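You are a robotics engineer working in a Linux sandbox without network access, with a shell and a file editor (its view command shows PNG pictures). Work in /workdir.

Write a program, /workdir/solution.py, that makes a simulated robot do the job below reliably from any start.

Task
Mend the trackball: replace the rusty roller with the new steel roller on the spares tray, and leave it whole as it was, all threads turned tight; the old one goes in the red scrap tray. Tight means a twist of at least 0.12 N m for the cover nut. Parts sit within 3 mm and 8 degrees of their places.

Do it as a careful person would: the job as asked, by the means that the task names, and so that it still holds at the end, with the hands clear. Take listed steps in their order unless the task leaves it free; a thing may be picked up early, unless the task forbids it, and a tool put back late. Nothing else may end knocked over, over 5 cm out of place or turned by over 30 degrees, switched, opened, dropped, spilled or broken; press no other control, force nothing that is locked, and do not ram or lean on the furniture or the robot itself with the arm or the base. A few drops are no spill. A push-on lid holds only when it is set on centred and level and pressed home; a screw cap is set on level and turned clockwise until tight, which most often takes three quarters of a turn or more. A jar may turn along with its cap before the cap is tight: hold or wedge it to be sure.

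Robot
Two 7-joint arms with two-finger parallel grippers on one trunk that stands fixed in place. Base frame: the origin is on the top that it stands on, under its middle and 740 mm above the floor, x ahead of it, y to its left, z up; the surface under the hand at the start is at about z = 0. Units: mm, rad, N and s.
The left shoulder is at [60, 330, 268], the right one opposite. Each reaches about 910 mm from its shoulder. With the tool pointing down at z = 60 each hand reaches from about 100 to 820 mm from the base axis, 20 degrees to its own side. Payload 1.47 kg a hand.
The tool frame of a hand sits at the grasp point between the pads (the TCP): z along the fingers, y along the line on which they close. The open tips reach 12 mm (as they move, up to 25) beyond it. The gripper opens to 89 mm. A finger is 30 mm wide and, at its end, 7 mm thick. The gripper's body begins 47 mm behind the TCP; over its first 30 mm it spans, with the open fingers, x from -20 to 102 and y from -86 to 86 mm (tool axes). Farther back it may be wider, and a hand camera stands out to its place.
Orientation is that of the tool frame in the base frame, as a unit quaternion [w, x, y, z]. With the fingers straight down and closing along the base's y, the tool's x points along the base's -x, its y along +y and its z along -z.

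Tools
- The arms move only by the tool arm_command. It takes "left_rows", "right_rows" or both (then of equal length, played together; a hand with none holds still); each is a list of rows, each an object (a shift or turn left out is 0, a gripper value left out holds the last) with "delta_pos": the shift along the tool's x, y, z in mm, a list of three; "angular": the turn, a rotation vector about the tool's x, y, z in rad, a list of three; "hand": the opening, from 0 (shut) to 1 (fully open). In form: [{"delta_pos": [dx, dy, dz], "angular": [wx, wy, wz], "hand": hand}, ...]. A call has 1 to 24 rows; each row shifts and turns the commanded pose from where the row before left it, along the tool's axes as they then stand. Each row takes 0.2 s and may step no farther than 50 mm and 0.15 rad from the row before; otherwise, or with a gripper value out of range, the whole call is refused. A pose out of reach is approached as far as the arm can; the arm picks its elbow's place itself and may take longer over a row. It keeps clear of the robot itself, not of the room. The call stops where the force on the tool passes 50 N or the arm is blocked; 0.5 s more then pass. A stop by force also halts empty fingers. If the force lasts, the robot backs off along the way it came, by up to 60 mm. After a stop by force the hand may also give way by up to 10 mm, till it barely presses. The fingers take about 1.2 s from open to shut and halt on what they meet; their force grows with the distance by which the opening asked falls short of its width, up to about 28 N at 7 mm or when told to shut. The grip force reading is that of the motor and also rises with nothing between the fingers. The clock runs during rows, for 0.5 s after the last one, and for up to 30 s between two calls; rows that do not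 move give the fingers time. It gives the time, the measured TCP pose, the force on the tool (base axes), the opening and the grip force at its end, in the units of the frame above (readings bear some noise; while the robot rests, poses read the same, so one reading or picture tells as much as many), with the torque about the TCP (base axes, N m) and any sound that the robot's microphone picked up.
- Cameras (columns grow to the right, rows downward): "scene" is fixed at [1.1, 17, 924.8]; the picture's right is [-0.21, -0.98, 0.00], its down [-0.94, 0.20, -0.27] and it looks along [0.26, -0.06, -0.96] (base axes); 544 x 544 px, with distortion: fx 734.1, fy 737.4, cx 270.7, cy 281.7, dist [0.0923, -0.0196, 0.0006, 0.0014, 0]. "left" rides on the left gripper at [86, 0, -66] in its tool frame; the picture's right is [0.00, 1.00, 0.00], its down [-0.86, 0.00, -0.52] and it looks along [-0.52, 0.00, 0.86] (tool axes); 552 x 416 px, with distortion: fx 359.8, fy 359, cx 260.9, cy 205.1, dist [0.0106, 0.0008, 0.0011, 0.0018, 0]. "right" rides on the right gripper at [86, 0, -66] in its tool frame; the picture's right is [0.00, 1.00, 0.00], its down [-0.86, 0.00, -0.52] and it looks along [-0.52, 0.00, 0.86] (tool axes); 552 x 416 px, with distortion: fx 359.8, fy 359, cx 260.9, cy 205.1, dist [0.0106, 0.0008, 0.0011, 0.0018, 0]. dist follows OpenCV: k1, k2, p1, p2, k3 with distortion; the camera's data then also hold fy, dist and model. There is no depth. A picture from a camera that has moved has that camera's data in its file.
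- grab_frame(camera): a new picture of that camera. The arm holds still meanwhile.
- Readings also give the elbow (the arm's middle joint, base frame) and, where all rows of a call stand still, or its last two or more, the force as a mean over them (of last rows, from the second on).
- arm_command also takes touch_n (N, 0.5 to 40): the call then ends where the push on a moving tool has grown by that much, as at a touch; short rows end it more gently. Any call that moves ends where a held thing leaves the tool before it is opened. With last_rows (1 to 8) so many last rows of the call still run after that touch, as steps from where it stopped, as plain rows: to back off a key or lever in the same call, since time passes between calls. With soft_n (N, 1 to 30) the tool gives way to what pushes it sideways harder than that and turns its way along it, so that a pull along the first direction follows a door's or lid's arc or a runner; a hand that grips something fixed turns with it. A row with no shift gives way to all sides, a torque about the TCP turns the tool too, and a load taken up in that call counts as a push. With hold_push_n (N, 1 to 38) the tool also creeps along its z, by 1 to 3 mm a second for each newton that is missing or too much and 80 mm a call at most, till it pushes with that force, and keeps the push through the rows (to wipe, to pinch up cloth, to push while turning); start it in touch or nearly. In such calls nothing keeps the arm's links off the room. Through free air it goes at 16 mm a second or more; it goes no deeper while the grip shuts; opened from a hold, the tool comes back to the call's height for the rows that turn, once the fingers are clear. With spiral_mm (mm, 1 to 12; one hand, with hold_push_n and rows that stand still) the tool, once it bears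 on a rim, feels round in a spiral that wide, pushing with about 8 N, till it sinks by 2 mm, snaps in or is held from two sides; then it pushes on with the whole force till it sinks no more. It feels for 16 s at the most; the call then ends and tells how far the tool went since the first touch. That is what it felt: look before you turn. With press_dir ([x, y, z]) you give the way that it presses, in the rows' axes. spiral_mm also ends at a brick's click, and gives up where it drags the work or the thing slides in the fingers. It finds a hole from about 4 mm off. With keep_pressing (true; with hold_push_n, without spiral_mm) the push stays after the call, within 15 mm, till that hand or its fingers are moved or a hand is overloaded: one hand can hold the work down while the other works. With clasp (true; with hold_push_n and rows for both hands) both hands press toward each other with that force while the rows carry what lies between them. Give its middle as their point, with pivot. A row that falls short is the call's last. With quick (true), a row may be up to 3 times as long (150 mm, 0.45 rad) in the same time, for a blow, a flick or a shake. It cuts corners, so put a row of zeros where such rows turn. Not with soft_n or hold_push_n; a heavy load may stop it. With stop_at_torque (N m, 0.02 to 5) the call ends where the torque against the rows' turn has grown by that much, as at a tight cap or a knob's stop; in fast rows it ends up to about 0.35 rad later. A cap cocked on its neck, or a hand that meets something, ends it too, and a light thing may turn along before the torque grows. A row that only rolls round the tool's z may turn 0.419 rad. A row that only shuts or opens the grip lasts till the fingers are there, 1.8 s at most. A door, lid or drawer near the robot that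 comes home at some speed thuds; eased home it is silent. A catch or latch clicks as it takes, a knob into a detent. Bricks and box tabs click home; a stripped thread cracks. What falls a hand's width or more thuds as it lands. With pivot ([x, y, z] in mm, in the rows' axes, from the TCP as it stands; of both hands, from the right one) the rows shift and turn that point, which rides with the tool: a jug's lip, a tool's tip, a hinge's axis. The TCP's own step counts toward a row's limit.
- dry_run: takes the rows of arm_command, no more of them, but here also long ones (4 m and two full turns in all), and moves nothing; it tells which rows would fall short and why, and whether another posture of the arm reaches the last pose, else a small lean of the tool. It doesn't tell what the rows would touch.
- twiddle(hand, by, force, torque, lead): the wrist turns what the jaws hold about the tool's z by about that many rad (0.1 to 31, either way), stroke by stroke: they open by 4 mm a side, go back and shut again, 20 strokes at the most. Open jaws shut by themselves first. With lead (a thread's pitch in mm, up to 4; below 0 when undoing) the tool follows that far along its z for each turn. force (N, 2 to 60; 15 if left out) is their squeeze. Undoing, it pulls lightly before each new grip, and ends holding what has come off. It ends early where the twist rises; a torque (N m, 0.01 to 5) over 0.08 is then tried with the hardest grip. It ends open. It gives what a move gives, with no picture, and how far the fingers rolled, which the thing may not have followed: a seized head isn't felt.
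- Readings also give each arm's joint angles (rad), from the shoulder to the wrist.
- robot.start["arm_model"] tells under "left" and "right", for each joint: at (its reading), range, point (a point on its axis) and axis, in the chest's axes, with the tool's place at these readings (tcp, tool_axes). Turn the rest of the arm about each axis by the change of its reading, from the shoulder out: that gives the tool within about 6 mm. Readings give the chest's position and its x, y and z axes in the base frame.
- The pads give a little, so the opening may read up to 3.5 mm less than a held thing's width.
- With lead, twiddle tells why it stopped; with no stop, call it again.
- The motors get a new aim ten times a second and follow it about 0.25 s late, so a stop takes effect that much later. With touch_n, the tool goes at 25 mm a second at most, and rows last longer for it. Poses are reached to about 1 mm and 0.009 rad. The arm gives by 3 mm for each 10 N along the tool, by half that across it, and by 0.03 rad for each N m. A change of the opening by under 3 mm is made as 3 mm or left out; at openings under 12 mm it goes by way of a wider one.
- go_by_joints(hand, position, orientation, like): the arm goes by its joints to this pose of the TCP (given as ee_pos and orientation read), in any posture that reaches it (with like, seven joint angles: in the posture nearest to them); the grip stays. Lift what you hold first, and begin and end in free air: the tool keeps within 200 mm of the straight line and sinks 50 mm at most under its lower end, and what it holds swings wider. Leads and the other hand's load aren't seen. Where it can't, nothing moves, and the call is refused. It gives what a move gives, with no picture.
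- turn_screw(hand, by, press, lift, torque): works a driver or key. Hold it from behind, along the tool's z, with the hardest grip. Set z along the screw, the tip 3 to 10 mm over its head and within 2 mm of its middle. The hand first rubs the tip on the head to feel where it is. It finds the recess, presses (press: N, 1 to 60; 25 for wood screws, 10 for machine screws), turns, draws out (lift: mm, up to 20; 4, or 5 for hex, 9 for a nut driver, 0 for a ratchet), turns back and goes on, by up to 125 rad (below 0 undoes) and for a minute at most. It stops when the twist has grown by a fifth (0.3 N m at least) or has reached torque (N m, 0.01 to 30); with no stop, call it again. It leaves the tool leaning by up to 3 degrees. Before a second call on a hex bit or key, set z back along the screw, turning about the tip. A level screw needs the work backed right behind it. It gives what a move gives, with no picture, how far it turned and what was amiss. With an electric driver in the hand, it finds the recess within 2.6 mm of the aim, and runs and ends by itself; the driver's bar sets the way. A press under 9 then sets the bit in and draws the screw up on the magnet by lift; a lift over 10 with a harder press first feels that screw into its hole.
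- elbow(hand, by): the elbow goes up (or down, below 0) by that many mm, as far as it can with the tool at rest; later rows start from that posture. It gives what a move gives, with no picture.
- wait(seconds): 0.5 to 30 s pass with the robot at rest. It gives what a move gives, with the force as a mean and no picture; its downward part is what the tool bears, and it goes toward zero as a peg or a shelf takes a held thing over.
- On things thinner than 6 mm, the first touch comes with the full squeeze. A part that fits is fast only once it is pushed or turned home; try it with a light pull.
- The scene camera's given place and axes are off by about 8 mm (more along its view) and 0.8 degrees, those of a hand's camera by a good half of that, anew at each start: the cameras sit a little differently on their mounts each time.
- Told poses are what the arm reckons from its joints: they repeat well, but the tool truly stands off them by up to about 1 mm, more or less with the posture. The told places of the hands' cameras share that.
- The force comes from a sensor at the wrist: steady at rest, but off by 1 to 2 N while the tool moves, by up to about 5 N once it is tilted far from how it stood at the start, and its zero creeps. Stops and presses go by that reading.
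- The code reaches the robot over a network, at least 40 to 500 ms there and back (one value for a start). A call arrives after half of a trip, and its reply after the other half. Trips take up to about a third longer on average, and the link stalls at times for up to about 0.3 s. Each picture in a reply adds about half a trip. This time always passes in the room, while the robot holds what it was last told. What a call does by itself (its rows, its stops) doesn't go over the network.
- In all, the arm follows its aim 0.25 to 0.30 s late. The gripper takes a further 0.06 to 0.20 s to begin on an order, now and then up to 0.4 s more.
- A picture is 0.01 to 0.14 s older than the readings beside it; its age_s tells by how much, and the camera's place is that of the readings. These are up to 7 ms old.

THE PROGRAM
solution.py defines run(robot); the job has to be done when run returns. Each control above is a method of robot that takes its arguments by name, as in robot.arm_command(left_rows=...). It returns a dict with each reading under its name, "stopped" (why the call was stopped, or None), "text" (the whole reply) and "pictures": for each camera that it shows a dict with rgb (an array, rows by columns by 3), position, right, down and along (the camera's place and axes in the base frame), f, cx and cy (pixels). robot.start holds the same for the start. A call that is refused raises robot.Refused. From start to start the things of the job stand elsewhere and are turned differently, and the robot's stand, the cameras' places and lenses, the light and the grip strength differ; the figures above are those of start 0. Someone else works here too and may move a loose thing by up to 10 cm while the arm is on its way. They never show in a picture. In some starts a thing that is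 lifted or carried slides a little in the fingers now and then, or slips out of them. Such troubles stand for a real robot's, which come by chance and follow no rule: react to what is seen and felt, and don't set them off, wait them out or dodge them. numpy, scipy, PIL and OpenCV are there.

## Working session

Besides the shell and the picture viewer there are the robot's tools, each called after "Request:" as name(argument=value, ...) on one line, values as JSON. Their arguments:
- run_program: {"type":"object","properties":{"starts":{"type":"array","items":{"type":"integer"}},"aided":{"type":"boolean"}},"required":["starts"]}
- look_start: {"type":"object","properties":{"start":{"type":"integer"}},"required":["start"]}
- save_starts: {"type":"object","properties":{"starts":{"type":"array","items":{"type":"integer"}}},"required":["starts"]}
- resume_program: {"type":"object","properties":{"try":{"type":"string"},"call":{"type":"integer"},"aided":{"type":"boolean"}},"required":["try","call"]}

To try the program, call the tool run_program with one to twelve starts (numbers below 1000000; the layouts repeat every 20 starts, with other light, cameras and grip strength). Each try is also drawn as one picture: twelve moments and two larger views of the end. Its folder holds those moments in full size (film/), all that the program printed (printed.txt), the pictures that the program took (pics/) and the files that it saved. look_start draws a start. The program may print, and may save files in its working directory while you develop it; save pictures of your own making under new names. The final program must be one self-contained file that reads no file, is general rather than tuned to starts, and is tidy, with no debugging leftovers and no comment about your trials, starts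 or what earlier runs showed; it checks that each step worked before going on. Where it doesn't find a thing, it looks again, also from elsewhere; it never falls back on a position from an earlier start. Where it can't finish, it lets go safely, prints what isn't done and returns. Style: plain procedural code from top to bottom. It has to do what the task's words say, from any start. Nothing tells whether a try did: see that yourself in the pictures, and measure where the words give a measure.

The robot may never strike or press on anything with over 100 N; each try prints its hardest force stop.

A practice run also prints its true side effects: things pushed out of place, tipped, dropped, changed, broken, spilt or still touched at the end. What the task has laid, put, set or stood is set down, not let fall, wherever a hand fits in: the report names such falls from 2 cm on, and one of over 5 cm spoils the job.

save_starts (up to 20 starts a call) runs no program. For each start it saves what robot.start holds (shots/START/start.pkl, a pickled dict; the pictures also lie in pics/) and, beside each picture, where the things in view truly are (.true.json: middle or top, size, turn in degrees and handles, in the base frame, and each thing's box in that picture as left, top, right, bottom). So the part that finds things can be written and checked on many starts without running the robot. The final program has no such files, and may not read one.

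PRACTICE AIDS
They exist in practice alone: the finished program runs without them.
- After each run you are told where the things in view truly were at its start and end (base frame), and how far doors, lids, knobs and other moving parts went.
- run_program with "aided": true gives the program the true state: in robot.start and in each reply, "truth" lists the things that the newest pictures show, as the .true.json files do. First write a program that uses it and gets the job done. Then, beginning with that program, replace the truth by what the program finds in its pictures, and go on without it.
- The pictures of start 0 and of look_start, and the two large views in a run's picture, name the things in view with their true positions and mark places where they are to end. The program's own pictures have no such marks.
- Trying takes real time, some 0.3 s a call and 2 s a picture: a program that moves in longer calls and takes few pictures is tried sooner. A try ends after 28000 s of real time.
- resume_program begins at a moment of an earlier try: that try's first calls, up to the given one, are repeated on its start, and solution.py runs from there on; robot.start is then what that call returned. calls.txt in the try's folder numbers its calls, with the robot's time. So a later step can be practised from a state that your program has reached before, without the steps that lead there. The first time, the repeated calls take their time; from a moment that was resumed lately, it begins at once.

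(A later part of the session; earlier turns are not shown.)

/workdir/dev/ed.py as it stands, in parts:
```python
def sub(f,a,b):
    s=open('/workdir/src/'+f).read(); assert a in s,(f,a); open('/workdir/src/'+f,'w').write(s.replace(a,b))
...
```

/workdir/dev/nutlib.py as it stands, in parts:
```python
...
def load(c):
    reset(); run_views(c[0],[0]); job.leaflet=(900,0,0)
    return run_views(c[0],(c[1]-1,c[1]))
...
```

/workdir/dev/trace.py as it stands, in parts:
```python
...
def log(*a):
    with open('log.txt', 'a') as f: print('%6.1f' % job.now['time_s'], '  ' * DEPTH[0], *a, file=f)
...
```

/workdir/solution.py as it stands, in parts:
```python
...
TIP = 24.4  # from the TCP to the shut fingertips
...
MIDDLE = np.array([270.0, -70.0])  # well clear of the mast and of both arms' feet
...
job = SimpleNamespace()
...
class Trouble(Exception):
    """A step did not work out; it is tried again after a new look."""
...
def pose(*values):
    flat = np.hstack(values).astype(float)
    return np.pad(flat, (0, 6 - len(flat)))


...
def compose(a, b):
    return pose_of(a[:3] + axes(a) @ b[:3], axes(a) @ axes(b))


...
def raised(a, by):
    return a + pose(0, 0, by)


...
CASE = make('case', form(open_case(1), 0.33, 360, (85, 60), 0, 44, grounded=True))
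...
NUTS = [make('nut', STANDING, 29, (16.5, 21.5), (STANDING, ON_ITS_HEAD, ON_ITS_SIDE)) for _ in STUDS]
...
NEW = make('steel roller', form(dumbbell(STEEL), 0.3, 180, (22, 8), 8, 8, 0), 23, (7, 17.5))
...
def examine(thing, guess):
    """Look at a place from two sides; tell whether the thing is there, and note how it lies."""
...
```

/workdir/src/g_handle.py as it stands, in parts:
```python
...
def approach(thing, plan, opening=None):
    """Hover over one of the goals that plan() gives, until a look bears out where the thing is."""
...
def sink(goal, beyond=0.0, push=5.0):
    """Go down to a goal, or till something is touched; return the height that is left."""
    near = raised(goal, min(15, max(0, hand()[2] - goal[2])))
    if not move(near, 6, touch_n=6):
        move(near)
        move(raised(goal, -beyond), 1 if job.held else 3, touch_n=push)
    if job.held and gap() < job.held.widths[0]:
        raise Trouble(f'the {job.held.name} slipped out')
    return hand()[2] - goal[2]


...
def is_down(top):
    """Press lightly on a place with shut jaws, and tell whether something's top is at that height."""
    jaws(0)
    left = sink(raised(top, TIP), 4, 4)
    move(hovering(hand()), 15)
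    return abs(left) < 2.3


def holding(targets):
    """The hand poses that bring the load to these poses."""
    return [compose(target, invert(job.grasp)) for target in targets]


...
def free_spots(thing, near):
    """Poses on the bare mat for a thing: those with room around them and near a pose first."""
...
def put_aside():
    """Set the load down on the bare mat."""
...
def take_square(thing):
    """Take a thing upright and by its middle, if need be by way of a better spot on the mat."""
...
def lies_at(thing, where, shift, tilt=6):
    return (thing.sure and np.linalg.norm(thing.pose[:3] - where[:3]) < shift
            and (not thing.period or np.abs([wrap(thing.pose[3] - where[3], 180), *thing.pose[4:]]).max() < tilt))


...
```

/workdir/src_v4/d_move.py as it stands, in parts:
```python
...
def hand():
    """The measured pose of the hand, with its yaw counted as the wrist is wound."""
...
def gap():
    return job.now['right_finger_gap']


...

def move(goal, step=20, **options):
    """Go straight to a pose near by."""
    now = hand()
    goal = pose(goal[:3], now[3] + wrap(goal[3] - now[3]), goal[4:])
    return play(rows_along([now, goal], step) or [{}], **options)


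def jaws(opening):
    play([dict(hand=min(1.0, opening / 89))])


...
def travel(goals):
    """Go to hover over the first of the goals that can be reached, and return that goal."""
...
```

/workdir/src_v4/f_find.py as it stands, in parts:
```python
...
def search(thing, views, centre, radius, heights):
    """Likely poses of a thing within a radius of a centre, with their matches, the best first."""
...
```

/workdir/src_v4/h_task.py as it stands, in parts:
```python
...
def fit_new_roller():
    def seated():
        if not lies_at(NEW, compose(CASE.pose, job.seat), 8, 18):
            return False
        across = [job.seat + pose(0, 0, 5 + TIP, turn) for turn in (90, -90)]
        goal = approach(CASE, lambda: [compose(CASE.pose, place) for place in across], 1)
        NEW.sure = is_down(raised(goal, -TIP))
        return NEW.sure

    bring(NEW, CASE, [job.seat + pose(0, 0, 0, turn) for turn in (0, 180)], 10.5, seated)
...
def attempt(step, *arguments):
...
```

```bash
cd /workdir/runs; f(){ grep -v -E "threaded True|dry:" $1/log.txt | cut -c1-210; }; echo 42; f 032_start42 | awk '/> fit_new_roller/{p=1} p' | head -120
```

```text
42
 435.2  > fit_new_roller (call 293) [ 1.5  0.4 -0.5]
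 440.3    sight steel roller v31 True 0.45 [ 355.6 -301.4    7.2   63.5   -2.4   -0. ] ERR [-0.4  0.6 -0.8] yaw -1.5 tilt 0
 446.1    sink left 0.0 xy [-0.1 -0.2] [ 355.6 -301.4   28.2   63.5    0.     0. ] [0.1, 0.3, 0.2]
 447.5    take steel roller gap 10.1 force 27.9 [  0.2   0.  -21.1  -0.1  -2.5   0.1]
 452.4    refit steel roller v32 0.50 [ -0.8   0.5 -20.8  -0.6  -0.2   0.1] ERR [-0.1  1.3 -0.8] yaw -0.4 tilt 3
 452.4    sight case v32 True 0.52 [ 276.7 -133.1   -0.   140.3    0.     0. ] ERR [-0.3 -0.1 -0. ] yaw 0.3 tilt 0
 457.3    sink left 9.0 xy [ 0.1 -0. ] [ 291.8 -116.3   42.8  -39.1    0.2   -0.1] [-0.2, 0.4, -0.2]
 461.8    sink left 7.2 xy [-0.5 -0.2] [ 291.8 -116.3   42.8  -39.1    0.2   -0.1] [-0.5, 0.3, -0.2]
 465.3    sink left 10.4 xy [0.1 0.4] [ 292.4 -116.9   42.8  -39.1    0.2   -0.1] [-0.4, 0.6, 0.5]
 470.2    sink left 6.7 xy [-0.3 -0.1] [ 291.1 -115.7   42.8  -39.1    0.2   -0.1] [0.0, 0.0, -0.2]
 473.7    sink left 9.2 xy [0.2 0.5] [ 292.5 -115.4   42.8  -39.1    0.2   -0.1] [-0.5, 0.5, 0.2]
 479.3    sink left 1.1 xy [0.5 1.1] [ 291.  -117.2   42.8  -39.1    0.2   -0.1] [0.2, 0.3, 0.7]
 479.3    > shed (call 327) [ 1.  -0.1 -0.3]
 499.9    examine steel roller v34 True [ 291.4 -115.4   22. ] -> [ 266.8 -143.7   26.1 -126.8  -32.2   -0. ]  ERR [-0.2  0.3  1.1] yaw 0.2 tilt 148 ['0.49 0.24']
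 499.9    !! fit_new_roller the steel roller does not lie as it should
 502.7  > fit_new_roller (call 340) [ 1.1 -0.4 -0.3]
 502.7    > find case (call 340) [ 1.1 -0.4 -0.3]
 511.0      examine case v36 True [ 276.7 -133.1   -0. ] -> [ 276.7 -133.1    0.   140.2    0.     0. ]  ERR [-0.3 -0.1  0. ] yaw 0.2 tilt 0 ['0.73 0.73']
 517.5    sight steel roller v37 True 0.56 [ 266.7 -144.2   26.4 -128.4  -32.2   -0. ] ERR [-0.3 -0.2  1.4] yaw -1.4 tilt 148
 521.8    sink left 0.1 xy [0.5 0.3] [ 256.7 -156.8   57.5   51.6    0.     0. ] [-0.2, 0.6, 0.2]
 523.5    take steel roller gap 16.0 force 27.5 [  15.6    0.   -31.1 -179.9  -32.     0.2]
 523.5    > put_aside (call 355) [ 1.2 -0.4 -0.6]
 533.5      sink left 3.1 xy [-0.1  0.2] [361.6 -93.3  26.   51.3 -32.    0.3] [-0.2, 0.3, 0.8]
 539.8    sight steel roller v38 True 0.45 [ 380.1  -68.6    8.  -128.3   -0.     0. ] ERR [ 0.1 -0.6  0. ] yaw -0.3 tilt 165
 545.6    sink left -0.3 xy [-0.6 -0.3] [380.1 -68.6  29.   51.7   0.    0. ] [-0.4, 0.2, 0.3]
 547.0    take steel roller gap 15.6 force 28.2 [   0.6    0.   -20.8 -179.9    0.2   -0.2]
 551.5    refit steel roller v39 0.48 [   0.4    0.   -20.8 -179.9    0.2   -0.2] ERR [ 0.  -0.2 -0.3] yaw -0.1 tilt 166
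 551.5    sight case v39 True 0.55 [ 276.8 -133.     0.   140.2    0.     0. ] ERR [-0.2 -0.   0. ] yaw 0.2 tilt 0
 558.3    sink left 1.1 xy [-0.3 -0.5] [ 291.8 -115.6   42.8  140.1    0.2   -0.2] [0.2, 0.4, -0.4]
 568.6    examine steel roller v41 True [ 291.6 -115.4   22. ] -> [ 291.2 -115.3   22.6  -39.8   -0.4    0. ]  ERR [0.2 0.7 0.6] yaw 0.2 tilt 165 ['0.48 0.48']
 575.6    sight case v42 True 0.61 [ 276.9 -133.4    0.   140.2    0.     0. ] ERR [-0.1 -0.4  0. ] yaw 0.2 tilt 0
 575.6    > is_down [ 291.6 -115.8   27.    50.2    0.    -0. ] (call 389) [ 1.3 -0.4 -0.6]
 581.6      sink left -0.2 xy [0.6 1.1] [ 291.6 -115.8   51.4   50.2    0.    -0. ] [-0.4, 0.2, 1.0]
 585.1  > put_ball_in (call 396) [ 1.3 -0.3 -0.6]
 589.7    sight ball v43 True 0.82 [210.8  70.3  35.8 110.   -0.   -0. ] ERR [-0.2 -0.7 -0.2] yaw 0.0 tilt 0
 594.5    sink left 0.6 xy [ 0.8 -0.4] [210.8  70.3  51.8 110.    0.    0. ] [0.0, 0.3, 0.1]
 596.5    take ball gap 50.7 force 27.7 [  0.1   0.  -16.7   0.    0.    0. ]
 601.4    refit ball v44 0.42 [ -0.9   0.1 -17.1  -0.   -0.   -0. ] ERR [ 0.4 -1.5 -0.6] yaw 0.0 tilt 1
 601.4    sight case v44 True 0.50 [ 276.7 -133.6    0.   140.1    0.     0. ] ERR [-0.3 -0.6  0. ] yaw 0.1 tilt 0
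 607.8    sink left 0.5 xy [0.5 0.3] [ 276.1 -133.    58.1  140.1    0.     0. ] [0.4, 0.1, 0.7]
 617.7    examine ball v46 True [ 276.7 -133.6   41. ] -> [ 276.5 -133.5   40.3  140.1   -0.     0. ]  ERR [-0.5 -0.5 -0.7] yaw 0.0 tilt 2 ['0.61 0.61']
 619.3  > put_cover_on (call 420) [ 0.8 -0.5 -0.1]
 619.3    > find case (call 420) [ 0.8 -0.5 -0.1]
 627.7      examine case v48 True [ 276.7 -133.6    0. ] -> [ 276.9 -133.    -0.   140.2    0.     0. ]  ERR [-0.1 -0.  -0. ] yaw 0.2 tilt 0 ['0.72 0.72']
 633.4    sight cover v49 True 0.71 [210.3  70.3 -34.  109.9  -0.4  -0.1] ERR [0.3 0.  0. ] yaw -0.1 tilt 0
 639.1    sink left 0.3 xy [-0.1  0.5] [210.3  70.   30.   19.9   0.    0. ] [-0.4, 0.2, 0.4]
 641.1    take cover gap 57.3 force 27.9 [ -0.2   0.  -64.4  90.   -0.3   0. ]
 646.4    refit cover v50 0.39 [  0.   -0.  -64.1  90.   -0.1   0.1] ERR [0.2 0.2 0.3] yaw 0.1 tilt 0
 652.9    sink left 0.3 xy [0.2 0.1] [ 276.8 -133.1   64.1   50.2   -0.1   -0.1] [-0.5, -0.1, 1.1]
 662.6    examine cover v52 True [ 276.9 -133.    -0. ] -> [ 277.  -132.1    0.2  140.3   -0.1   -0.4]  ERR [-0.1 -0.4  0.2] yaw 0.3 tilt 0 ['0.80 0.80']
 664.9  > put_nut_on nut (call 451) [ 0.7 -0.5  0. ]
 666.6    > start_nut nut (call 452) [ 0.7 -0.5  0. ]
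 670.4      sight nut v53 True 0.71 [ 379.7 -218.6    6.   164.6    0.    -0. ] ERR [-0.3  0.4  0. ] yaw 0.0 tilt 0
 676.0      sink left -0.2 xy [-0.1 -0.8] [ 379.7 -218.6   28.3  -75.4    0.     0. ] [0.0, 0.1, 0.5]
 677.2      take nut gap 19.9 force 27.7 [ -0.6   0.  -22.   -0.   -0.4   0.4]
 686.2      refit nut v54 -0.00 [ -0.6   0.  -22.   -0.   -0.4   0.4] ERR [ 0.3 -2.9 12.7] yaw 0.0 tilt 42
 686.2      sight cover v54 True 0.63 [ 277.1 -132.4    0.2  140.6   -0.1   -0.4] ERR [-0.1 -0.7  0.2] yaw 0.6 tilt 0
 687.4      CALL 465 stopped in row 1 (right hand): the force on the tool passed its limit at 71 N (the readings are from after the stop); the commanded pose is now the measured one [] False [ 328.4 -177.6   80
 687.4      !! start_nut the nut slipped out
 687.4    !! put_nut_on the nut slipped out
 689.9  > put_nut_on nut (call 467) [ 0.9 -0.4 -0.4]
 690.9    > find nut (call 468) [ 0.9 -0.4 -0.4]
 699.8      examine nut v56 True [ 328.4 -177.6    6. ] -> [ 332.9 -163.1   44.4  -75.5    0.     0. ]  ERR [-0.1 -0.1  0.4] yaw 0.0 tilt 0 ['0.71 0.71', '0.61 0.60', '0.15 0.12']
 699.8    > start_nut nut (call 475) [ 0.4 -0.3  0.2]
 707.3      sight nut v57 True 0.73 [ 333.  -163.4   44.4  -75.5    0.     0. ] ERR [ 0.  -0.4  0.4] yaw 0.0 tilt 0
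 711.6      sink left -1.0 xy [-0.  -0.7] [ 333.  -163.4   66.7  -75.5    0.     0. ] [-0.3, 0.0, 0.4]
 713.0      take nut gap 19.9 force 28.5 [ -0.4   0.  -21.4   0.   -0.4  -0.1]
 721.1      refit nut v58 0.69 [  0.    0.1 -21.3   0.   -0.4  -0.1] ERR [-0.2  0.2  0.8] yaw 0.0 tilt 0
 721.1      sight cover v58 True 0.59 [ 277.2 -132.     0.2  140.7   -0.1   -0.4] ERR [ 0.  -0.3  0.2] yaw 0.7 tilt 0
 724.8      sink left 0.4 xy [-0.3 -0.3] [ 329.8 -175.9   70.9  165.1    0.     0. ] [-0.4, -0.8, -0.8]
 729.2      twist -180 False [ 329.9 -176.3   70.7  -15.2    0.3    0.2] [-1.4, -1.2, 3.4] [-0.01, 0.01, 0.02] [1620, 1620]
 733.2    > tighten nut (call 496) [ 0.3 -0.3  0.2]
 741.1      sight cover v59 True 0.58 [ 277.2 -132.1    0.2  140.5   -0.1   -0.4] ERR [ 0.  -0.4  0.2] yaw 0.5 tilt 0
 745.0      sink left 0.4 xy [-0.6 -0.7] [ 329.6 -176.2   70.3  164.7    0.     0. ] [-0.1, 0.3, 0.5]
 756.4      sink left -0.3 xy [0.1 0.4] [ 329.6 -176.2   69.6  164.7    0.     0. ] [-0.1, 0.2, 0.2]
 767.6      sink left -0.0 xy [ 0.  -0.3] [ 329.6 -176.2   68.8  164.7    0.     0. ] [-0.1, 0.3, 0.4]
 778.8      sink left 0.1 xy [-0.4  0.8] [ 329.6 -176.2   68.   164.7    0.     0. ] [-0.3, 0.2, 0.3]
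 789.8      sink left -0.1 xy [-0.8 -0.9] [ 329.6 -176.2   67.3  164.7    0.     0. ] [-0.1, 0.2, 0.1]
 800.2      twist -270 False [ 329.4 -177.2   66.8 -105.5    0.2   -0.1] [-0.3, 0.1, 0.5] [-0.03, 0.0, 0.01] [359, 1620]
 806.9      sink left 0.4 xy [0.5 0.1] [ 329.6 -176.2   66.5  164.7    0.     0. ] [-0.2, 0.3, 0.3]
 818.0      twist -270 False [ 329.3 -176.5   66.1 -105.3    0.1   -0.3] [0.9, 0.4, -2.4] [-0.04, -0.13, 0.0] [90, 1620]
 825.3      sink left 0.2 xy [ 1.  -0.5] [ 329.6 -176.2   66.3  164.7    0.     0. ] [-0.1, 0.2, 0.3]
 829.4      twist -270 True [ 329.3 -177.7   66.1   95.7    0.3    0.5] [-1.0, 0.4, 0.6] [0.02, 0.04, 0.0] [0, 1620]
 834.1      sink left -1.0 xy [-0.4 -0.3] [ 329.6 -176.2   66.3  164.7    0.     0. ] [0.1, 0.2, 0.3]
 841.0      firm_up 0.240 28.3 0.01 140.376339703748
 843.2    > is_down [ 329.6 -176.2   50.   139.9    0.     0. ] (call 565) [ 0.7 -0.3 -0.2]
 848.4      sink left -0.1 xy [0.2 0.1] [ 329.6 -176.2   74.4  139.9    0.     0. ] [0.0, 0.1, 0.5]
 851.6  > put_nut_on nut (call 572) [ 0.7 -0.3 -0.2]
 852.8    > start_nut nut (call 573) [ 0.7 -0.3 -0.2]
 860.5      sight nut v60 True 0.78 [ 329.7  -40.5    6.  -169.6    0.    -0. ] ERR [-0.3 -0.5  0. ] yaw 0.0 tilt 0
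 866.2      sink left 0.6 xy [-0.1 -0.2] [329.7 -40.5  28.3 -49.6   0.    0. ] [-0.2, 0.5, 0.4]
 867.4      !! start_nut the grip on the nut missed
 867.4    !! put_nut_on the grip on the nut missed
 870.2  > put_nut_on nut (call 584) [ 0.5 -0.   0.3]
 871.2    > find nut (call 585) [ 0.5 -0.   0.3]
 882.1      examine nut v62 False [329.7 -40.5   6. ] -> [ 329.7  -40.5    6.  -169.6    0.    -0. ] fallen ERR [ 58.7 -77.5   0. ] yaw -47.6 tilt 0 ['0.09 0.08', '0.14 0.07', '0.05 0.05']
 892.5      chart [ 470.    9. -118.]
 909.4      examine nut v67 True [271.   36.9   6. ] -> [270.6  36.6   6.1   0.   -0.   -0. ]  ERR [-0.4 -0.4  0.1] yaw 0.0 tilt 0 ['0.79 0.79', '0.66 0.65', '0.23 0.23']
 909.4    > start_nut nut (call 609) [ 1.4  0.  -0.3]
 916.4      sight nut v68 True 0.83 [270.7  36.7   6.1  -0.   -0.   -0. ] ERR [-0.3 -0.3  0.1] yaw 0.0 tilt 0
 922.2      sink left -0.6 xy [ 0.1 -0.2] [270.7  36.7  28.4  50.    0.    0. ] [-0.3, 0.3, 0.3]
 923.6      take nut gap 19.1 force 28.4 [  0.2   0.  -21.7   0.    0.    0. ]
 929.9      refit nut v69 0.72 [  0.3   0.1 -21.4   0.    0.   -0. ] ERR [-0.7 -0.8  0.4] yaw 0.0 tilt 0
 929.9      sight cover v69 True 0.43 [ 277.1 -131.7    0.2  140.7   -0.1   -0.4] ERR [-0.1  0.   0.2] yaw 0.7 tilt 0
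 933.8      sink left 0.0 xy [0.3 0.2] [ 224.7  -89.3   71.  -169.7    0.     0. ] [0.0, 1.1, -2.9]
 938.3      twist -180 False [224.6 -89.1  70.2  10.2  -0.2  -0.4] [0.7, 0.0, 0.2] [-0.07, 0.06, 0.02] [0, 1620]
 942.4    > tighten nut (call 630) [ 0.8 -0.4  0.2]
 950.0      sight cover v70 True 0.54 [ 276.9 -132.1    0.2  140.1   -0.1   -0.4] ERR [-0.3 -0.5  0.2] yaw 0.1 tilt 0
 954.1      sink left 0.0 xy [-0.3  0.2] [224.6 -89.5  70.3 190.6   0.    0. ] [-0.1, 0.6, 0.2]
 965.3      sink left -0.7 xy [-0.1 -0.5] [224.6 -89.5  69.5 190.6   0.    0. ] [-0.2, 0.5, 0.1]
 976.3      sink left 0.4 xy [-0.2 -0.4] [224.6 -89.5  68.8 190.6   0.    0. ] [-0.1, 0.5, 0.0]
 987.6      sink left 0.5 xy [-0.1 -0.3] [224.6 -89.5  68.  190.6   0.    0. ] [0.0, 0.4, -0.2]
 998.7      sink left -0.2 xy [-0.  -0.5] [224.6 -89.5  67.3 190.6   0.    0. ] [0.1, 0.1, -0.1]
1009.7      twist -270 False [224.3 -89.7  66.4 -79.3  -0.3  -0. ] [0.2, 1.3, -0.1] [-0.05, -0.02, 0.03] [0, 359]
1017.0      sink left 0.2 xy [ 0.5 -0. ] [224.6 -89.5  66.5 190.6   0.    0. ] [-0.5, 0.4, -0.3]
1027.3      twist -270 False [224.7 -89.2  66.1 -78.9   0.4  -0. ] [-1.6, 3.1, 0.1] [-0.03, 0.03, 0.02] [0, 89]
1034.0      sink left -0.7 xy [0.1 0.3] [224.6 -89.5  66.3 190.6   0.    0. ] [-0.5, 0.2, 0.0]
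1038.3      twist -270 True [224.8 -89.8  65.8 120.   -0.1   0.3] [-0.3, -0.3, 0.6] [-0.09, -0.09, -0.12] [0, 0]
1043.4      sink left -0.6 xy [-0.   0.1] [224.6 -89.5  66.3 190.6   0.    0. ] [-0.4, 0.3, -0.1]
1053.6      firm_up 0.250 27.9 0.0 152.92818517823306
```

```bash
cd /workdir/runs; f(){ grep -v -E "threaded True|dry:" $1/log.txt | cut -c1-230; }; echo 63; f 032_start63 | grep -B14 -A14 "stopped on its way" | head -60; for s in 41 42 46 47 48 51 57 58 45 60 70 63; do echo $s; grep -E "CALL|firm_up" 032_start$s/log.txt | cut -c1-250; done
```

```text
63
 718.4      sink left -0.1 xy [-0.  -0.1] [ 300.3 -140.2   66.5  173.3    0.     0. ] [0.5, 0.0, 0.7]
 728.9      twist -270 False [ 299.7 -140.9   65.2  -96.2   -0.4    0.1] [0.8, -3.5, 0.3] [-0.02, 0.09, -0.01] [90, 1620]
 735.5      sink left -0.5 xy [-0.8  0.4] [ 300.3 -140.2   66.3  173.3    0.     0. ] [0.4, -0.2, 0.3]
 740.2      twist -270 True [ 299.8 -141.5   65.6  102.9    0.4   -0. ] [-0.3, -0.8, 1.1] [0.0, 0.14, -0.08] [0, 1620]
 745.2      sink left -0.3 xy [-0.2  0.2] [ 300.3 -140.2   66.3  173.3    0.     0. ] [0.5, -0.1, 0.8]
 756.1      firm_up 0.240 25.3 0.0 131.84289631250212
 758.6    > is_down [ 300.3 -140.2   50.   131.7    0.     0. ] (call 497) [ 0.4 -0.3  0.3]
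 763.9      sink left 0.0 xy [-0.   0.4] [ 300.3 -140.2   74.4  131.7    0.     0. ] [0.6, -0.4, 1.3]
 767.0  > put_nut_on nut (call 504) [ 0.4 -0.3  0.2]
 768.0    > start_nut nut (call 505) [ 0.4 -0.3  0.2]
 775.3      sight nut v50 True 0.78 [ 289.2   70.7    6.  -168.2    0.     0. ] ERR [-0.8 -0.3  0. ] yaw 0.0 tilt 0
 781.2      sink left 0.1 xy [-0.5 -0.2] [289.2  70.7  28.3 -48.2   0.    0. ] [0.6, 0.0, 0.5]
 782.4      take nut gap 19.7 force 24.4 [  0.3   0.  -22.3   0.   -0.1  -0.2]
 786.5      CALL 516 stopped in row 18 (right hand): the held thing left the tool; the commanded pose is now the measured one [] False [281.2  39.6  79.8  48.7   0.1  -0.2] [0.6, -0.1, 0.4] 0.0
 786.5      !! start_nut the arm was stopped on its way
 786.5    !! put_nut_on the arm was stopped on its way
 789.4  > put_nut_on nut (call 518) [0.1 0.1 0.9]
 790.6    > find nut (call 519) [0.1 0.1 0.9]
 798.9      examine nut v52 True [281.2  39.6   6. ] -> [284.   47.6   5.9 -48.4  -0.   -0. ]  ERR [ 0.  -0.4 -0.1] yaw 0.0 tilt 0 ['0.76 0.75', '0.64 0.63', '0.24 0.24']
 798.9    > start_nut nut (call 526) [0.2 0.1 0.8]
 806.9      sight nut v53 True 0.79 [283.9  48.    5.9 -48.4  -0.   -0. ] ERR [-0.1 -0.  -0.1] yaw 0.0 tilt 0
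 812.8      sink left -0.3 xy [-0.2 -0.4] [283.9  48.   28.2 101.6   0.    0. ] [0.2, -0.2, 0.2]
 814.2      take nut gap 19.7 force 24.6 [ -0.1   0.  -22.   -0.    0.3  -0.4]
 818.7      refit nut v54 0.70 [ -0.1  -0.2 -21.7  -0.    0.3  -0.4] ERR [-0.2  0.2  0.5] yaw 0.0 tilt 1
 818.7      sight cover v54 True 0.55 [284.9 -73.6  -0.3 102.9  -0.2   0.2] ERR [ 0.1  0.3 -0.3] yaw -0.1 tilt 0
 822.5      sink left -0.1 xy [-0.8 -0.2] [ 270.5   -7.6   71.3 -168.5    0.     0. ] [0.8, 1.2, -3.3]
 826.9      twist -180 False [270.7  -7.3  70.3  11.6  -0.1  -0.1] [0.5, -4.7, 6.0] [0.02, 0.1, 0.0] [0, 1620]
 830.9    > tighten nut (call 546) [-0.1 -0.1  1.1]
 835.6      BY JOINTS [ 0.1 -0.5  0.5  2.   0.2  1.6 -0.2] [ 319.3 -110.4  380.7   39.9   -0.2    0.2] -> [ 0.7 -0.4  0.   2.  -0.   1.6  0. ]
 840.7      sight cover v55 True 0.65 [284.6 -73.   -0.3 103.3  -0.2   0.2] ERR [-0.2 -0.1 -0.3] yaw 0.3 tilt 0
41
 741.4      firm_up 0.250 27.7 0.0 165.86370589357566
 898.2      firm_up 0.220 27.9 0.0 185.95863448945477
42
 687.4      CALL 465 stopped in row 1 (right hand): the force on the tool passed its limit at 71 N (the readings are from after the stop); the commanded pose is now the measured one [] False [ 328.4 -177.6   80.6  165.1    0.1    0.1] [-0.8, -0.7, 3.
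 841.0      firm_up 0.240 28.3 0.01 140.376339703748
1053.6      firm_up 0.250 27.9 0.0 152.92818517823306
46
 782.6      firm_up 0.250 22.7 -0.01 163.20483828556664
 948.6      firm_up 0.230 23.2 -0.02 76.51391544492228
47
 753.2      firm_up 0.240 27.6 0.0 135.95059237788485
 905.9      firm_up 0.250 28.2 0.01 102.17972598668506
48
 903.2      firm_up 0.280 27.6 0.02 140.84658506088547
1075.3      firm_up 0.220 27.8 0.02 113.41451309943042
51
 780.0      firm_up 0.250 27.6 0.0 177.70847661364633
 933.4      firm_up 0.240 27.9 -0.01 201.67567067490785
57
 958.2      firm_up 0.260 27.9 -0.01 150.81518767237463
1139.7      firm_up 0.230 27.9 0.0 149.50988838431522
58
 759.3      firm_up 0.230 27.7 0.01 145.19631830347404
 979.2      firm_up 0.220 28.1 0.0 175.29998611735138
45
 971.5      firm_up 0.220 28.1 0.03 157.15535786079542
1148.4      firm_up 0.230 28.3 0.05 162.75110504748054
60
1051.3      firm_up 0.250 27.7 0.0 159.1336748966979
1221.6      firm_up 0.230 27.7 0.0 144.97815306639308
70
 758.0      firm_up 0.230 28.0 -0.01 165.99135680328368
 920.0      firm_up 0.250 28.0 0.0 146.89826430662413
63
 756.1      firm_up 0.240 25.3 0.0 131.84289631250212
 786.5      CALL 516 stopped in row 18 (right hand): the held thing left the tool; the commanded pose is now the measured one [] False [281.2  39.6  79.8  48.7   0.1  -0.2] [0.6, -0.1, 0.4] 0.0
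 942.4      firm_up 0.250 24.8 0.01 167.9401740990493
```

```bash
cd /workdir/runs/032_start42; sed -n 458,470p calls.txt | cut -c1-330; grep "CALL 465" log.txt; python -c "
import pickle
M=pickle.load(open('meta.pkl','rb'))
m=M[54]; print(m['hand'],m['gap']); print([t for t in m['truth'] if 'nut' in t['name']])
"
```

```text
458 674.4 s arm_command
459 676.0 s arm_command
460 677.2 s arm_command
461 677.3 s dry_run
462 682.8 s arm_command
463 686.2 s arm_command
464 686.2 s grab_frame
465 687.4 s arm_command
466 688.9 s arm_command
467 689.9 s arm_command
468 690.9 s arm_command
469 692.7 s arm_command
470 692.8 s dry_run
 687.4      CALL 465 stopped in row 1 (right hand): the force on the tool passed its limit at 71 N (the readings are from after the stop); the commanded pose is now the measured one [] False [ 328.4 -177.6   80.6  165.1    0.1    0.1] [-0.8, -0.7, 3.0] 0.0
[ 332.4        -173.9          83.7         164.82290612    0.6211444
   -0.54527927] 0.0
[{'name': 'cover nut', 'centre': [330.0, -40.0, 6.0], 'size': [18.0, 18.0, 12.0], 'yaw': 56.0, 'tilt': 0, 'foot_top_z': [0.0, 12.0]}, {'name': 'cover nut', 'centre': [333.0, -171.0, 49.0], 'size': [18.0, 18.0, 12.0], 'yaw': -51.0, 'tilt': 42, 'foot_top_z': [36.0, 63.0]}]
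```

View /workdir/runs/032_start42/v054.png

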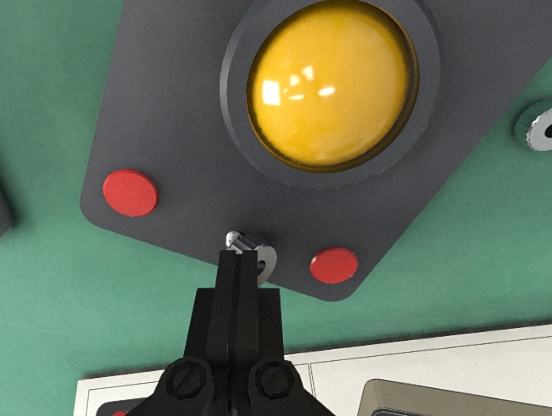

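```bash
cd /workdir/runs; python - <<'E'
import glob,re
rows=[]
for f in sorted(glob.glob('0[23]*_start*/log.txt')):
    if int(f[:3])<24: continue
    L=open(f).read().split('\n')
    idx=[i for i,l in enumerate(L) if re.search(r'^ *[\d.]+  > ',l)]
    for a,b in zip(idx,idx[1:]+[len(L)]):
        if 'fit_new_roller' in L[a]:
            seg=L[a:b]
            gaps=[float(re.search(r'gap ([\d.]+)',l).group(1)) for l in seg if 'take steel' in l]
            k=[i for i,l in enumerate(seg) if 'refit steel' in l]
            if not k: continue
            sinks=[]
            for l in seg[k[-1]:]:
                if 'shed' in l or 'examine' in l: break
                if 'sink left' in l: sinks.append(float(re.search(r'left (-?[\d.]+)',l).group(1)))
            err=re.search(r'ERR (\[.*?\])',seg[k[-1]])
            fail=any('!! fit' in l for l in seg)
            rows.append((gaps[-1],f[:12],sinks,fail,err and err.group(1)))
for r in sorted(rows):
    if r[0]<12 or r[3] or len(r[2])>1: print(r)
print(len(rows), sum(r[0]<12 for r in rows))
E
```

```text
(9.9, '026_start0/l', [-0.4], False, '[ 0.3  1.  -0.1]')
(9.9, '026_start13/', [0.5], False, '[-0.1 -0.8 -0.1]')
(9.9, '026_start14/', [0.4], False, '[-1.2  0.   0.1]')
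(9.9, '026_start18/', [-0.5], False, '[-0.2  0.  -0.7]')
(9.9, '028_start30/', [8.5, -0.2], False, '[ 0.2  0.3 -0.3]')
(9.9, '028_start35/', [-0.3], False, '[-0.2 -0.8 -0.6]')
(9.9, '032_start48/', [-0.9], False, '[ 0.6  1.4 -0.6]')
(9.9, '032_start63/', [-0.2], False, '[-0.7  0.4  0.3]')
(10.0, '026_start15/', [0.4], False, '[ 0.7  1.  -0.2]')
(10.0, '026_start4/l', [8.1], False, '[-0.  -1.4 -0.6]')
(10.0, '028_start23/', [0.3], False, '[ 1.  -0.1  0.1]')
(10.0, '028_start36/', [9.5, 8.7, 9.9, -0.8], False, '[-1.3  0.8 -1.2]')
(10.0, '032_start46/', [-0.6], False, '[-0.8 -0.2 -0.6]')
(10.0, '032_start47/', [-0.5], False, '[-0.3  0.4 -0. ]')
(10.0, '032_start57/', [9.6, 0.5], False, '[-0.8 -0.4 -0.8]')
(10.1, '026_start9/l', [9.5], False, None)
(10.1, '028_start20/', [-0.4], False, '[-0.2  0.4 -0.2]')
(10.1, '028_start24/', [8.0, -0.5], False, '[-0.2 -0.  -1.3]')
(10.1, '028_start25/', [0.1], False, '[-1.  -0.3 -0.2]')
(10.1, '028_start29/', [-0.1], False, '[-0.3 -0.7 -0.3]')
(10.1, '028_start32/', [1.0], False, '[-0.3 -0.1  0.3]')
(10.1, '032_start42/', [9.0, 7.2, 10.4, 6.7, 9.2, 1.1], True, '[-0.1  1.3 -0.8]')
(10.1, '032_start45/', [-0.3], False, '[-0.7 -0.2 -0.1]')
(10.1, '032_start58/', [-0.3], False, '[-0.   0.8 -0.9]')
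(16.1, '032_start60/', [10.0], True, '[-0.7 -0.3 -0. ]')
33 24
```

```bash
cd /workdir/runs; f(){ grep -v -E "threaded True|dry:" $1/log.txt | cut -c1-190; }; echo 60; f 032_start60 | awk '/> fit_new_roller/{p=1} /> put_ball_in/{p=0} p' | head -34; echo 57;  f 032_start57 | grep -B10 -A8 "start_nut the nut did not catch"
```

```text
60
 568.5  > fit_new_roller (call 319) [ 1.4  0.3 -0.4]
 573.9    sight steel roller v31 True 0.42 [  99.8 -177.1    7.9  139.1    0.7   -0. ] ERR [-0.2 -0.1 -0.1] yaw 0.1 tilt 0
 582.5    sink left 0.1 xy [-0.6 -0.2] [  97.  -180.3   30.8   49.1   15.    -0. ] [-0.5, 0.7, 0.1]
 584.7    take steel roller gap 43.9 force 26.2 [ 10.2  -0.2 -21.2  89.6   1.1 -14.9]
 584.7    > put_aside (call 328) [ 1.5 -0.5 -0.4]
 598.0      sink left -0.2 xy [-0.2  0.5] [ 327.3 -233.5   31.1   49.5   14.9    1.2] [-0.9, 0.9, 0.6]
 607.5    sight steel roller v32 True 0.49 [ 329.4 -229.9    8.   139.8   -0.     0. ] ERR [-0.6  0.1 -0. ] yaw 0.8 tilt 0
 614.2    sink left 1.0 xy [-0.2  0.8] [ 329.4 -229.9   29.   139.8    0.     0. ] [-0.4, 0.4, 0.5]
 615.9    take steel roller gap 16.1 force 28.0 [ -0.9   0.  -22.    0.3   0.1  -0.3]
 620.5    refit steel roller v33 0.45 [ -1.4   0.3 -21.8  -0.3  -0.2  -0.3] ERR [-0.7 -0.3 -0. ] yaw 0.2 tilt 0
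 620.5    sight case v33 True 0.53 [247.1 -98.2  -0.   74.7  -0.   -0. ] ERR [-0.9 -0.2 -0. ] yaw -0.3 tilt 0
 626.3    sink left 10.0 xy [0.7 0.3] [ 270.1 -102.9   43.8   75.     0.2    0.3] [-0.5, -0.1, 0.6]
 638.5    examine steel roller v35 True [ 269.3 -104.2   22. ] -> [ 269.7 -104.8   26.6   74.7  -12.2   -0. ]  ERR [-0.3  0.2 -0.4] yaw -0.3 tilt 14 ['0.45 0.45']
 645.4    sight case v36 True 0.68 [247.  -98.2  -0.   74.6  -0.   -0. ] ERR [-1.  -0.2 -0. ] yaw -0.4 tilt 0
 645.4    > is_down [ 269.1 -104.3   27.   -15.4   -0.     0. ] (call 362) [ 1.2 -0.4 -0.4]
 652.3      sink left 5.7 xy [-0.1 -0.1] [ 269.1 -104.3   51.4  -15.4   -0.     0. ] [-0.7, -0.2, 1.7]
 653.8    !! fit_new_roller the steel roller does not lie as it should
 656.4  > fit_new_roller (call 369) [ 1.1 -0.3 -0.3]
 656.4    > find case (call 369) [ 1.1 -0.3 -0.3]
 668.0      examine case v38 True [247.  -98.2  -0. ] -> [247.3 -98.1  -0.   74.7  -0.   -0. ]  ERR [-0.7 -0.1 -0. ] yaw -0.3 tilt 0 ['0.71 0.71']
 668.0    > find steel roller (call 376) [ 1.2 -0.5 -0.3]
 680.5      examine steel roller v40 True [ 269.7 -104.8   26.6] -> [ 269.6 -104.9   26.1   73.6  -12.1   -0. ]  ERR [-0.4  0.1 -0.9] yaw -1.4 tilt 13 ['0.43 0.43']
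 687.5    sight case v41 True 0.67 [247.3 -98.2  -0.   74.6  -0.    0. ] ERR [-0.7 -0.2 -0. ] yaw -0.4 tilt 0
 687.5    > is_down [ 269.5 -104.3   27.   -15.4    0.     0. ] (call 387) [ 1.1 -0.3 -0.3]
 694.8      sink left -0.3 xy [-0.2 -0.5] [ 269.5 -104.3   51.4  -15.4    0.     0. ] [-1.4, -0.9, 5.4]
57
 735.4  > put_nut_on nut (call 425) [-0.1 -0.9  1. ]
 737.2    > start_nut nut (call 426) [-0.1 -0.9  1. ]
 743.5      sight nut v49 True 0.73 [ 269.1 -179.8    6.   150.5   -0.     0. ] ERR [-0.9  0.2 -0. ] yaw 0.0 tilt 0
 750.3      sink left -0.6 xy [ 0.6 -0.1] [ 269.1 -179.8   28.3  150.5    0.     0. ] [-0.4, -0.5, 0.6]
 751.9      take nut gap 18.5 force 28.2 [  0.4   0.  -21.8   0.    0.3   0.3]
 756.1      refit nut v50 0.73 [  1.1   0.3 -21.2   0.    0.3   0.3] ERR [-0.9 -0.9  1. ] yaw 0.0 tilt 0
 756.1      sight cover v50 True 0.53 [205.5 -81.   -0.4  57.   -0.1   0. ] ERR [ 0.5 -0.1 -0.4] yaw -0.0 tilt 0
 761.0      sink left 0.8 xy [-0.4 -0.4] [ 168.9 -137.9   70.8 -164.3    0.     0. ] [-0.1, -0.7, 1.0]
 765.8      twist -180 False [ 166.7 -138.7   71.5   15.5    0.    -0.3] [-2.0, -1.3, 3.9] [0.04, -0.02, 0.01] [1620, 1620]
 767.9      threaded False 18.5 [ 167.1 -138.8   76.7]
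 767.9      !! start_nut the nut did not catch its thread
 767.9    !! put_nut_on the nut did not catch its thread
 767.9  > put_aside (call 443) [ 0.6 -0.8  0.7]
 778.9    sink left 1.2 xy [ 0.3 -0.1] [ 298.9 -130.5   27.2   15.8   -0.3   -0.3] [-0.4, -0.7, 1.0]
 783.2  > put_nut_on nut (call 451) [ 0.2 -0.4  0.6]
 784.8    > start_nut nut (call 452) [ 0.2 -0.4  0.6]
 787.6      sight nut v51 True 0.73 [ 300.3 -129.9    6.    15.3    0.    -0. ] ERR [-0.7  1.1 -0. ] yaw 0.0 tilt 0
 794.5      sink left -0.2 xy [-0.7 -0.3] [ 300.3 -129.9   28.3   15.3    0.     0. ] [-0.3, -0.4, 0.3]
 796.1      take nut gap 18.5 force 28.0 [  0.7   0.  -22.   -0.   -0.3   0.3]
```

```bash
cd /workdir/runs; python - <<'E'
import pickle,glob
for d in sorted(glob.glob('032_start*'))+sorted(glob.glob('028_start*')):
    M=pickle.load(open(d+'/meta.pkl','rb'))
    last=None
    for i,m in enumerate(M):
        T={t['name']:t for t in m['truth'] or []}
        if 'steel roller' in T and 'trackball case' in T: last=(i,T['steel roller'],T['trackball case'])
    i,r,c=last
    import numpy as np
    a=np.radians(c['yaw']); dx,dy=np.subtract(r['centre'],c['centre'])[:2]
    print(d,i,len(M),np.round([dx*np.cos(a)+dy*np.sin(a),-dx*np.sin(a)+dy*np.cos(a)],1),r['centre'][2],(r['yaw']-c['yaw'])%180,r['foot_top_z'])
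E
grep -v -E "threaded True|dry:" 032_start60/log.txt | awk '/694.8/{p=1} p' | cut -c1-190 | head -12
```

```text
032_start41 51 52 [-0.2 23.2] 22.0 0.0 [14.0, 30.0]
032_start42 70 71 [-0.1 23.4] 22.0 0.0 [12.0, 32.0]
032_start45 61 62 [-0.8 23.8] 22.0 0.0 [11.0, 33.0]
032_start46 51 52 [-0.6 23.3] 22.0 0.0 [14.0, 30.0]
032_start47 51 52 [-0.3 23.7] 22.0 0.0 [14.0, 30.0]
032_start48 57 58 [-0.5 22.8] 22.0 0.0 [14.0, 30.0]
032_start51 51 52 [-0.2 23. ] 22.0 0.0 [14.0, 30.0]
032_start57 59 60 [-0.8 23.3] 22.0 0.0 [14.0, 30.0]
032_start58 59 60 [-0.5 23.5] 22.0 0.0 [14.0, 30.0]
032_start60 67 68 [-0.6 23.8] 22.0 0.0 [14.0, 30.0]
032_start63 55 56 [-0.1 23.5] 22.0 0.0 [14.0, 30.0]
032_start70 51 52 [ 0.3 22.6] 22.0 0.0 [14.0, 30.0]
028_start20 52 53 [ 1.1 23.1] 22.0 0.0 [14.0, 30.0]
028_start23 52 53 [-0.7 23.8] 22.0 0.0 [14.0, 30.0]
028_start24 51 52 [-0.6 23. ] 22.0 0.0 [14.0, 30.0]
028_start25 52 53 [-0.7 23. ] 22.0 0.0 [12.0, 32.0]
028_start29 52 53 [ 0.1 23.8] 22.0 0.0 [14.0, 30.0]
028_start30 51 52 [ 0.1 23.5] 22.0 0.0 [14.0, 30.0]
028_start32 51 52 [ 1.1 23.3] 22.0 0.0 [14.0, 30.0]
028_start33 52 53 [-0.8 23.4] 22.0 0.0 [14.0, 30.0]
028_start34 57 58 [ 0.6 23.7] 22.0 0.0 [14.0, 30.0]
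028_start35 58 59 [-0.1 23.3] 22.0 0.0 [14.0, 30.0]
028_start36 51 52 [ 0.  23.3] 22.0 0.0 [14.0, 30.0]
028_start39 52 53 [-0.4 23.1] 22.0 0.0 [14.0, 30.0]
 694.8      sink left -0.3 xy [-0.2 -0.5] [ 269.5 -104.3   51.4  -15.4    0.     0. ] [-1.4, -0.9, 5.4]
 699.2  > put_ball_in (call 394) [ 1.1 -0.3 -0.3]
 705.9    sight ball v42 True 0.85 [189.2 111.2  35.7  89.6   0.    0. ] ERR [-0.8  1.2 -0.3] yaw 0.0 tilt 0
 711.9    sink left 0.0 xy [ 0.7 -0.5] [189.2 111.2  51.7  89.6   0.    0. ] [-0.5, 0.0, 0.9]
 714.3    take ball gap 50.4 force 26.9 [  0.9   0.  -16.1  -0.    0.4  -0.1]
 719.7    refit ball v43 0.44 [ -1.1   0.3 -16.5  -0.    0.4  -0.1] ERR [-0.4 -1.1 -0.7] yaw 0.0 tilt 0
 719.7    sight case v43 True 0.43 [247.2 -98.2  -0.   74.6  -0.   -0. ] ERR [-0.8 -0.2 -0. ] yaw -0.4 tilt 0
 727.2    sink left 1.0 xy [0.5 0.2] [247.8 -97.3  57.5  74.6  -0.4   0.1] [-0.2, -0.5, 0.5]
 738.8    examine ball v45 True [247.2 -98.2  41. ] -> [247.1 -98.7  40.2  74.6   0.    0. ]  ERR [-0.9 -0.7 -0.8] yaw 0.0 tilt 7 ['0.68 0.68']
 741.0  > put_cover_on (call 418) [ 0.9 -0.5 -0. ]
 741.0    > find case (call 418) [ 0.9 -0.5 -0. ]
 751.0      examine case v47 True [247.2 -98.2  -0. ] -> [247.3 -98.2   0.   74.6  -0.   -0. ]  ERR [-0.7 -0.2  0. ] yaw -0.4 tilt 0 ['0.68 0.68']
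```

```bash
cd /workdir; cat > /tmp/e.py <<'E'
exec(open('/workdir/dev/ed.py').read())
sub('d_move.py','''def move(goal, step=20, **options):
    """Go straight to a pose near by."""
    now = hand()
''','''def check_load():
    if job.held and gap() < job.held.widths[0]:
        raise Trouble(f'the {job.held.name} slipped out')


def move(goal, step=20, **options):
    """Go straight to a pose near by."""
    check_load()
    now = hand()
''')
sub('g_handle.py','''    if job.held and gap() < job.held.widths[0]:
        raise Trouble(f'the {job.held.name} slipped out')
    return hand()[2] - goal[2]''','''    check_load()
    return hand()[2] - goal[2]''')
sub('h_task.py','''        if not lies_at(NEW, compose(CASE.pose, job.seat), 8, 18):
            return False
        across = [job.seat + pose(0, 0, 5 + TIP, turn) for turn in (90, -90)]
        goal = approach(CASE, lambda: [compose(CASE.pose, place) for place in across], 1)
        NEW.sure = is_down(raised(goal, -TIP))
        return NEW.sure
''','''        home = compose(CASE.pose, job.seat)
        if not lies_at(NEW, home, 8, 18):
            return False
        across = [job.seat + pose(0, 0, 5 + TIP, turn) for turn in (90, -90)]
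        goal = approach(CASE, lambda: [compose(CASE.pose, place) for place in across], 1)
        NEW.sure = is_down(raised(goal, -TIP)) and (lies_at(NEW, home, 3) or examine(NEW, home))
        return lies_at(NEW, home, 3, 8)
''')
E
python /tmp/e.py; grep -h "examine steel roller" runs/032_*/log.txt runs/028_*/log.txt | grep -E "22\. \] ->" | cut -c30-170
cat > dev/drill2.py <<'E'


# ================================================================ drills
def drop_nut(nut, k):
    take_square(nut)
    goal = travel(holding(free_spots(nut, pose(MIDDLE + [20, 0], 0, 40))[:600]))
    move(pose(goal[:2], 50 + 6 * k, goal[3], -45))
    jaws(30)
    log('DROPPED', k, hand())
    job.held, nut.sure, nut.pose = None, False, pose(goal[:2], 6)
def repark(nut):
    take_square(nut); put_aside(); nut.sure = examine(nut, nut.pose)
def take_cover_off():
    for k in range(3):
        if not (attempt(drop_nut, NUTS[1], k) and attempt(repark, NUTS[1])): log('DRILL FAILED'); print('DRILL FAILED', k); break
    raise SystemError('drill over')
E
./build.sh; cat dev/drill2.py >> solution.py
```

```text
r v34 True [ 240.9 -101.1   22. ] -> [ 241.2 -101.1   21.5   82.     1.    -0. ]  ERR [ 0.2 -0.1 -0.5] yaw 0.0 tilt 0 ['0.42 0.28']
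r v34 True [ 291.4 -115.4   22. ] -> [ 266.8 -143.7   26.1 -126.8  -32.2   -0. ]  ERR [-0.2  0.3  1.1] yaw 0.2 tilt 148 ['0.49 0.24']
r v41 True [ 291.6 -115.4   22. ] -> [ 291.2 -115.3   22.6  -39.8   -0.4    0. ]  ERR [0.2 0.7 0.6] yaw 0.2 tilt 165 ['0.48 0.48']
r v44 True [ 331.  -114.4   22. ] -> [ 330.1 -114.2   21.1 -123.5   -2.4   -0. ]  ERR [-0.9 -0.2 -0.9] yaw 1.5 tilt 60 ['0.40 0.40']
r v34 True [181.8 -43.2  22. ] -> [182.  -43.5  22.9 -63.8  -3.2   0. ]  ERR [ 0.  -0.5  0.9] yaw 2.2 tilt 1 ['0.43 0.43']
r v34 True [208.7 -93.7  22. ] -> [208.6 -94.1  21.3 -61.8  -2.1  -0. ]  ERR [ 0.6 -1.1 -0.7] yaw 0.2 tilt 0 ['0.47 0.16']
r v34 True [203.   95.3  22. ] -> [203.5  95.   21.5 -34.2  -1.2   0. ]  ERR [-0.5 -0.  -0.5] yaw 0.8 tilt 0 ['0.42 0.38']
r v34 True [211.9 -56.1  22. ] -> [213.  -56.4  21.8 -79.4  -1.6  -0. ]  ERR [ 0.  -0.4 -0.2] yaw -0.4 tilt 0 ['0.43 0.23']
r v35 True [ 269.3 -104.2   22. ] -> [ 269.7 -104.8   26.6   74.7  -12.2   -0. ]  ERR [-0.3  0.2 -0.4] yaw -0.3 tilt 14 ['0.45 0.45']
r v35 True [306.5 -69.5  22. ] -> [306.4 -70.5  21.7 -78.2  -0.8   0. ]  ERR [-0.6 -0.5 -0.3] yaw -0.2 tilt 0 ['0.45 0.20']
r v34 True [328.4 -43.1  22. ] -> [ 328.4  -43.8   20.6 -103.2   -1.7    0. ]  ERR [-0.6 -0.8 -1.4] yaw -1.2 tilt 0 ['0.44 0.29']
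r v35 True [ 270.3 -104.3   22. ] -> [ 269.9 -105.4   20.4   73.8    2.1   -0. ]  ERR [-0.1 -0.4 -1.6] yaw -0.2 tilt 0 ['0.43 0.29']
r v35 True [307.3 -69.6  22. ] -> [306.6 -69.3  22.5 -77.1   0.4   0. ]  ERR [0.6 0.7 0.5] yaw 0.9 tilt 0 ['0.41 0.41']
r v34 True [194.3 -20.   22. ] -> [194.2 -20.   21.2  89.9   1.    0. ]  ERR [ 0.2  0.  -0.8] yaw -1.1 tilt 1 ['0.41 0.18']
r v35 True [ 331.3 -113.2   22. ] -> [ 331.6 -112.8   22.  -124.9   -1.4   -0. ]  ERR [-0.4  0.2 -0. ] yaw 0.1 tilt 15 ['0.42 0.41']
r v35 True [189.9 -58.6  22. ] -> [189.6 -60.   19.7  66.8   6.9  -0. ]  ERR [-0.4 -2.  -2.3] yaw -1.2 tilt 0 ['0.42 0.42']
r v34 True [328.2 -42.2  22. ] -> [ 328.2  -43.    20.6 -102.7   -2.8   -0. ]  ERR [-0.8 -1.  -1.4] yaw -0.7 tilt 0 ['0.43 0.29']
r v34 True [203.1  86.1  22. ] -> [202.8  86.4  22.1  45.3   0.5   0. ]  ERR [-0.2  0.4  0.1] yaw -0.7 tilt 0 ['0.47 0.47']
r v35 True [ 234.2 -133.5   22. ] -> [ 234.2 -133.6   22.3  -72.3   -0.2   -0. ]  ERR [0.2 0.4 0.3] yaw -0.3 tilt 0 ['0.44 0.21']
r v34 True [321.6 -96.8  22. ] -> [322.  -97.   22.1 -59.9   1.1  -0. ]  ERR [-0.   0.   0.1] yaw -0.9 tilt 0 ['0.40 0.40']
r v35 True [242.4 -91.4  22. ] -> [243.2 -92.1  23.5 -84.7  -5.8   0. ]  ERR [ 1.2 -0.1  1.5] yaw 1.3 tilt 0 ['0.43 0.42']
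1369 solution.py
```

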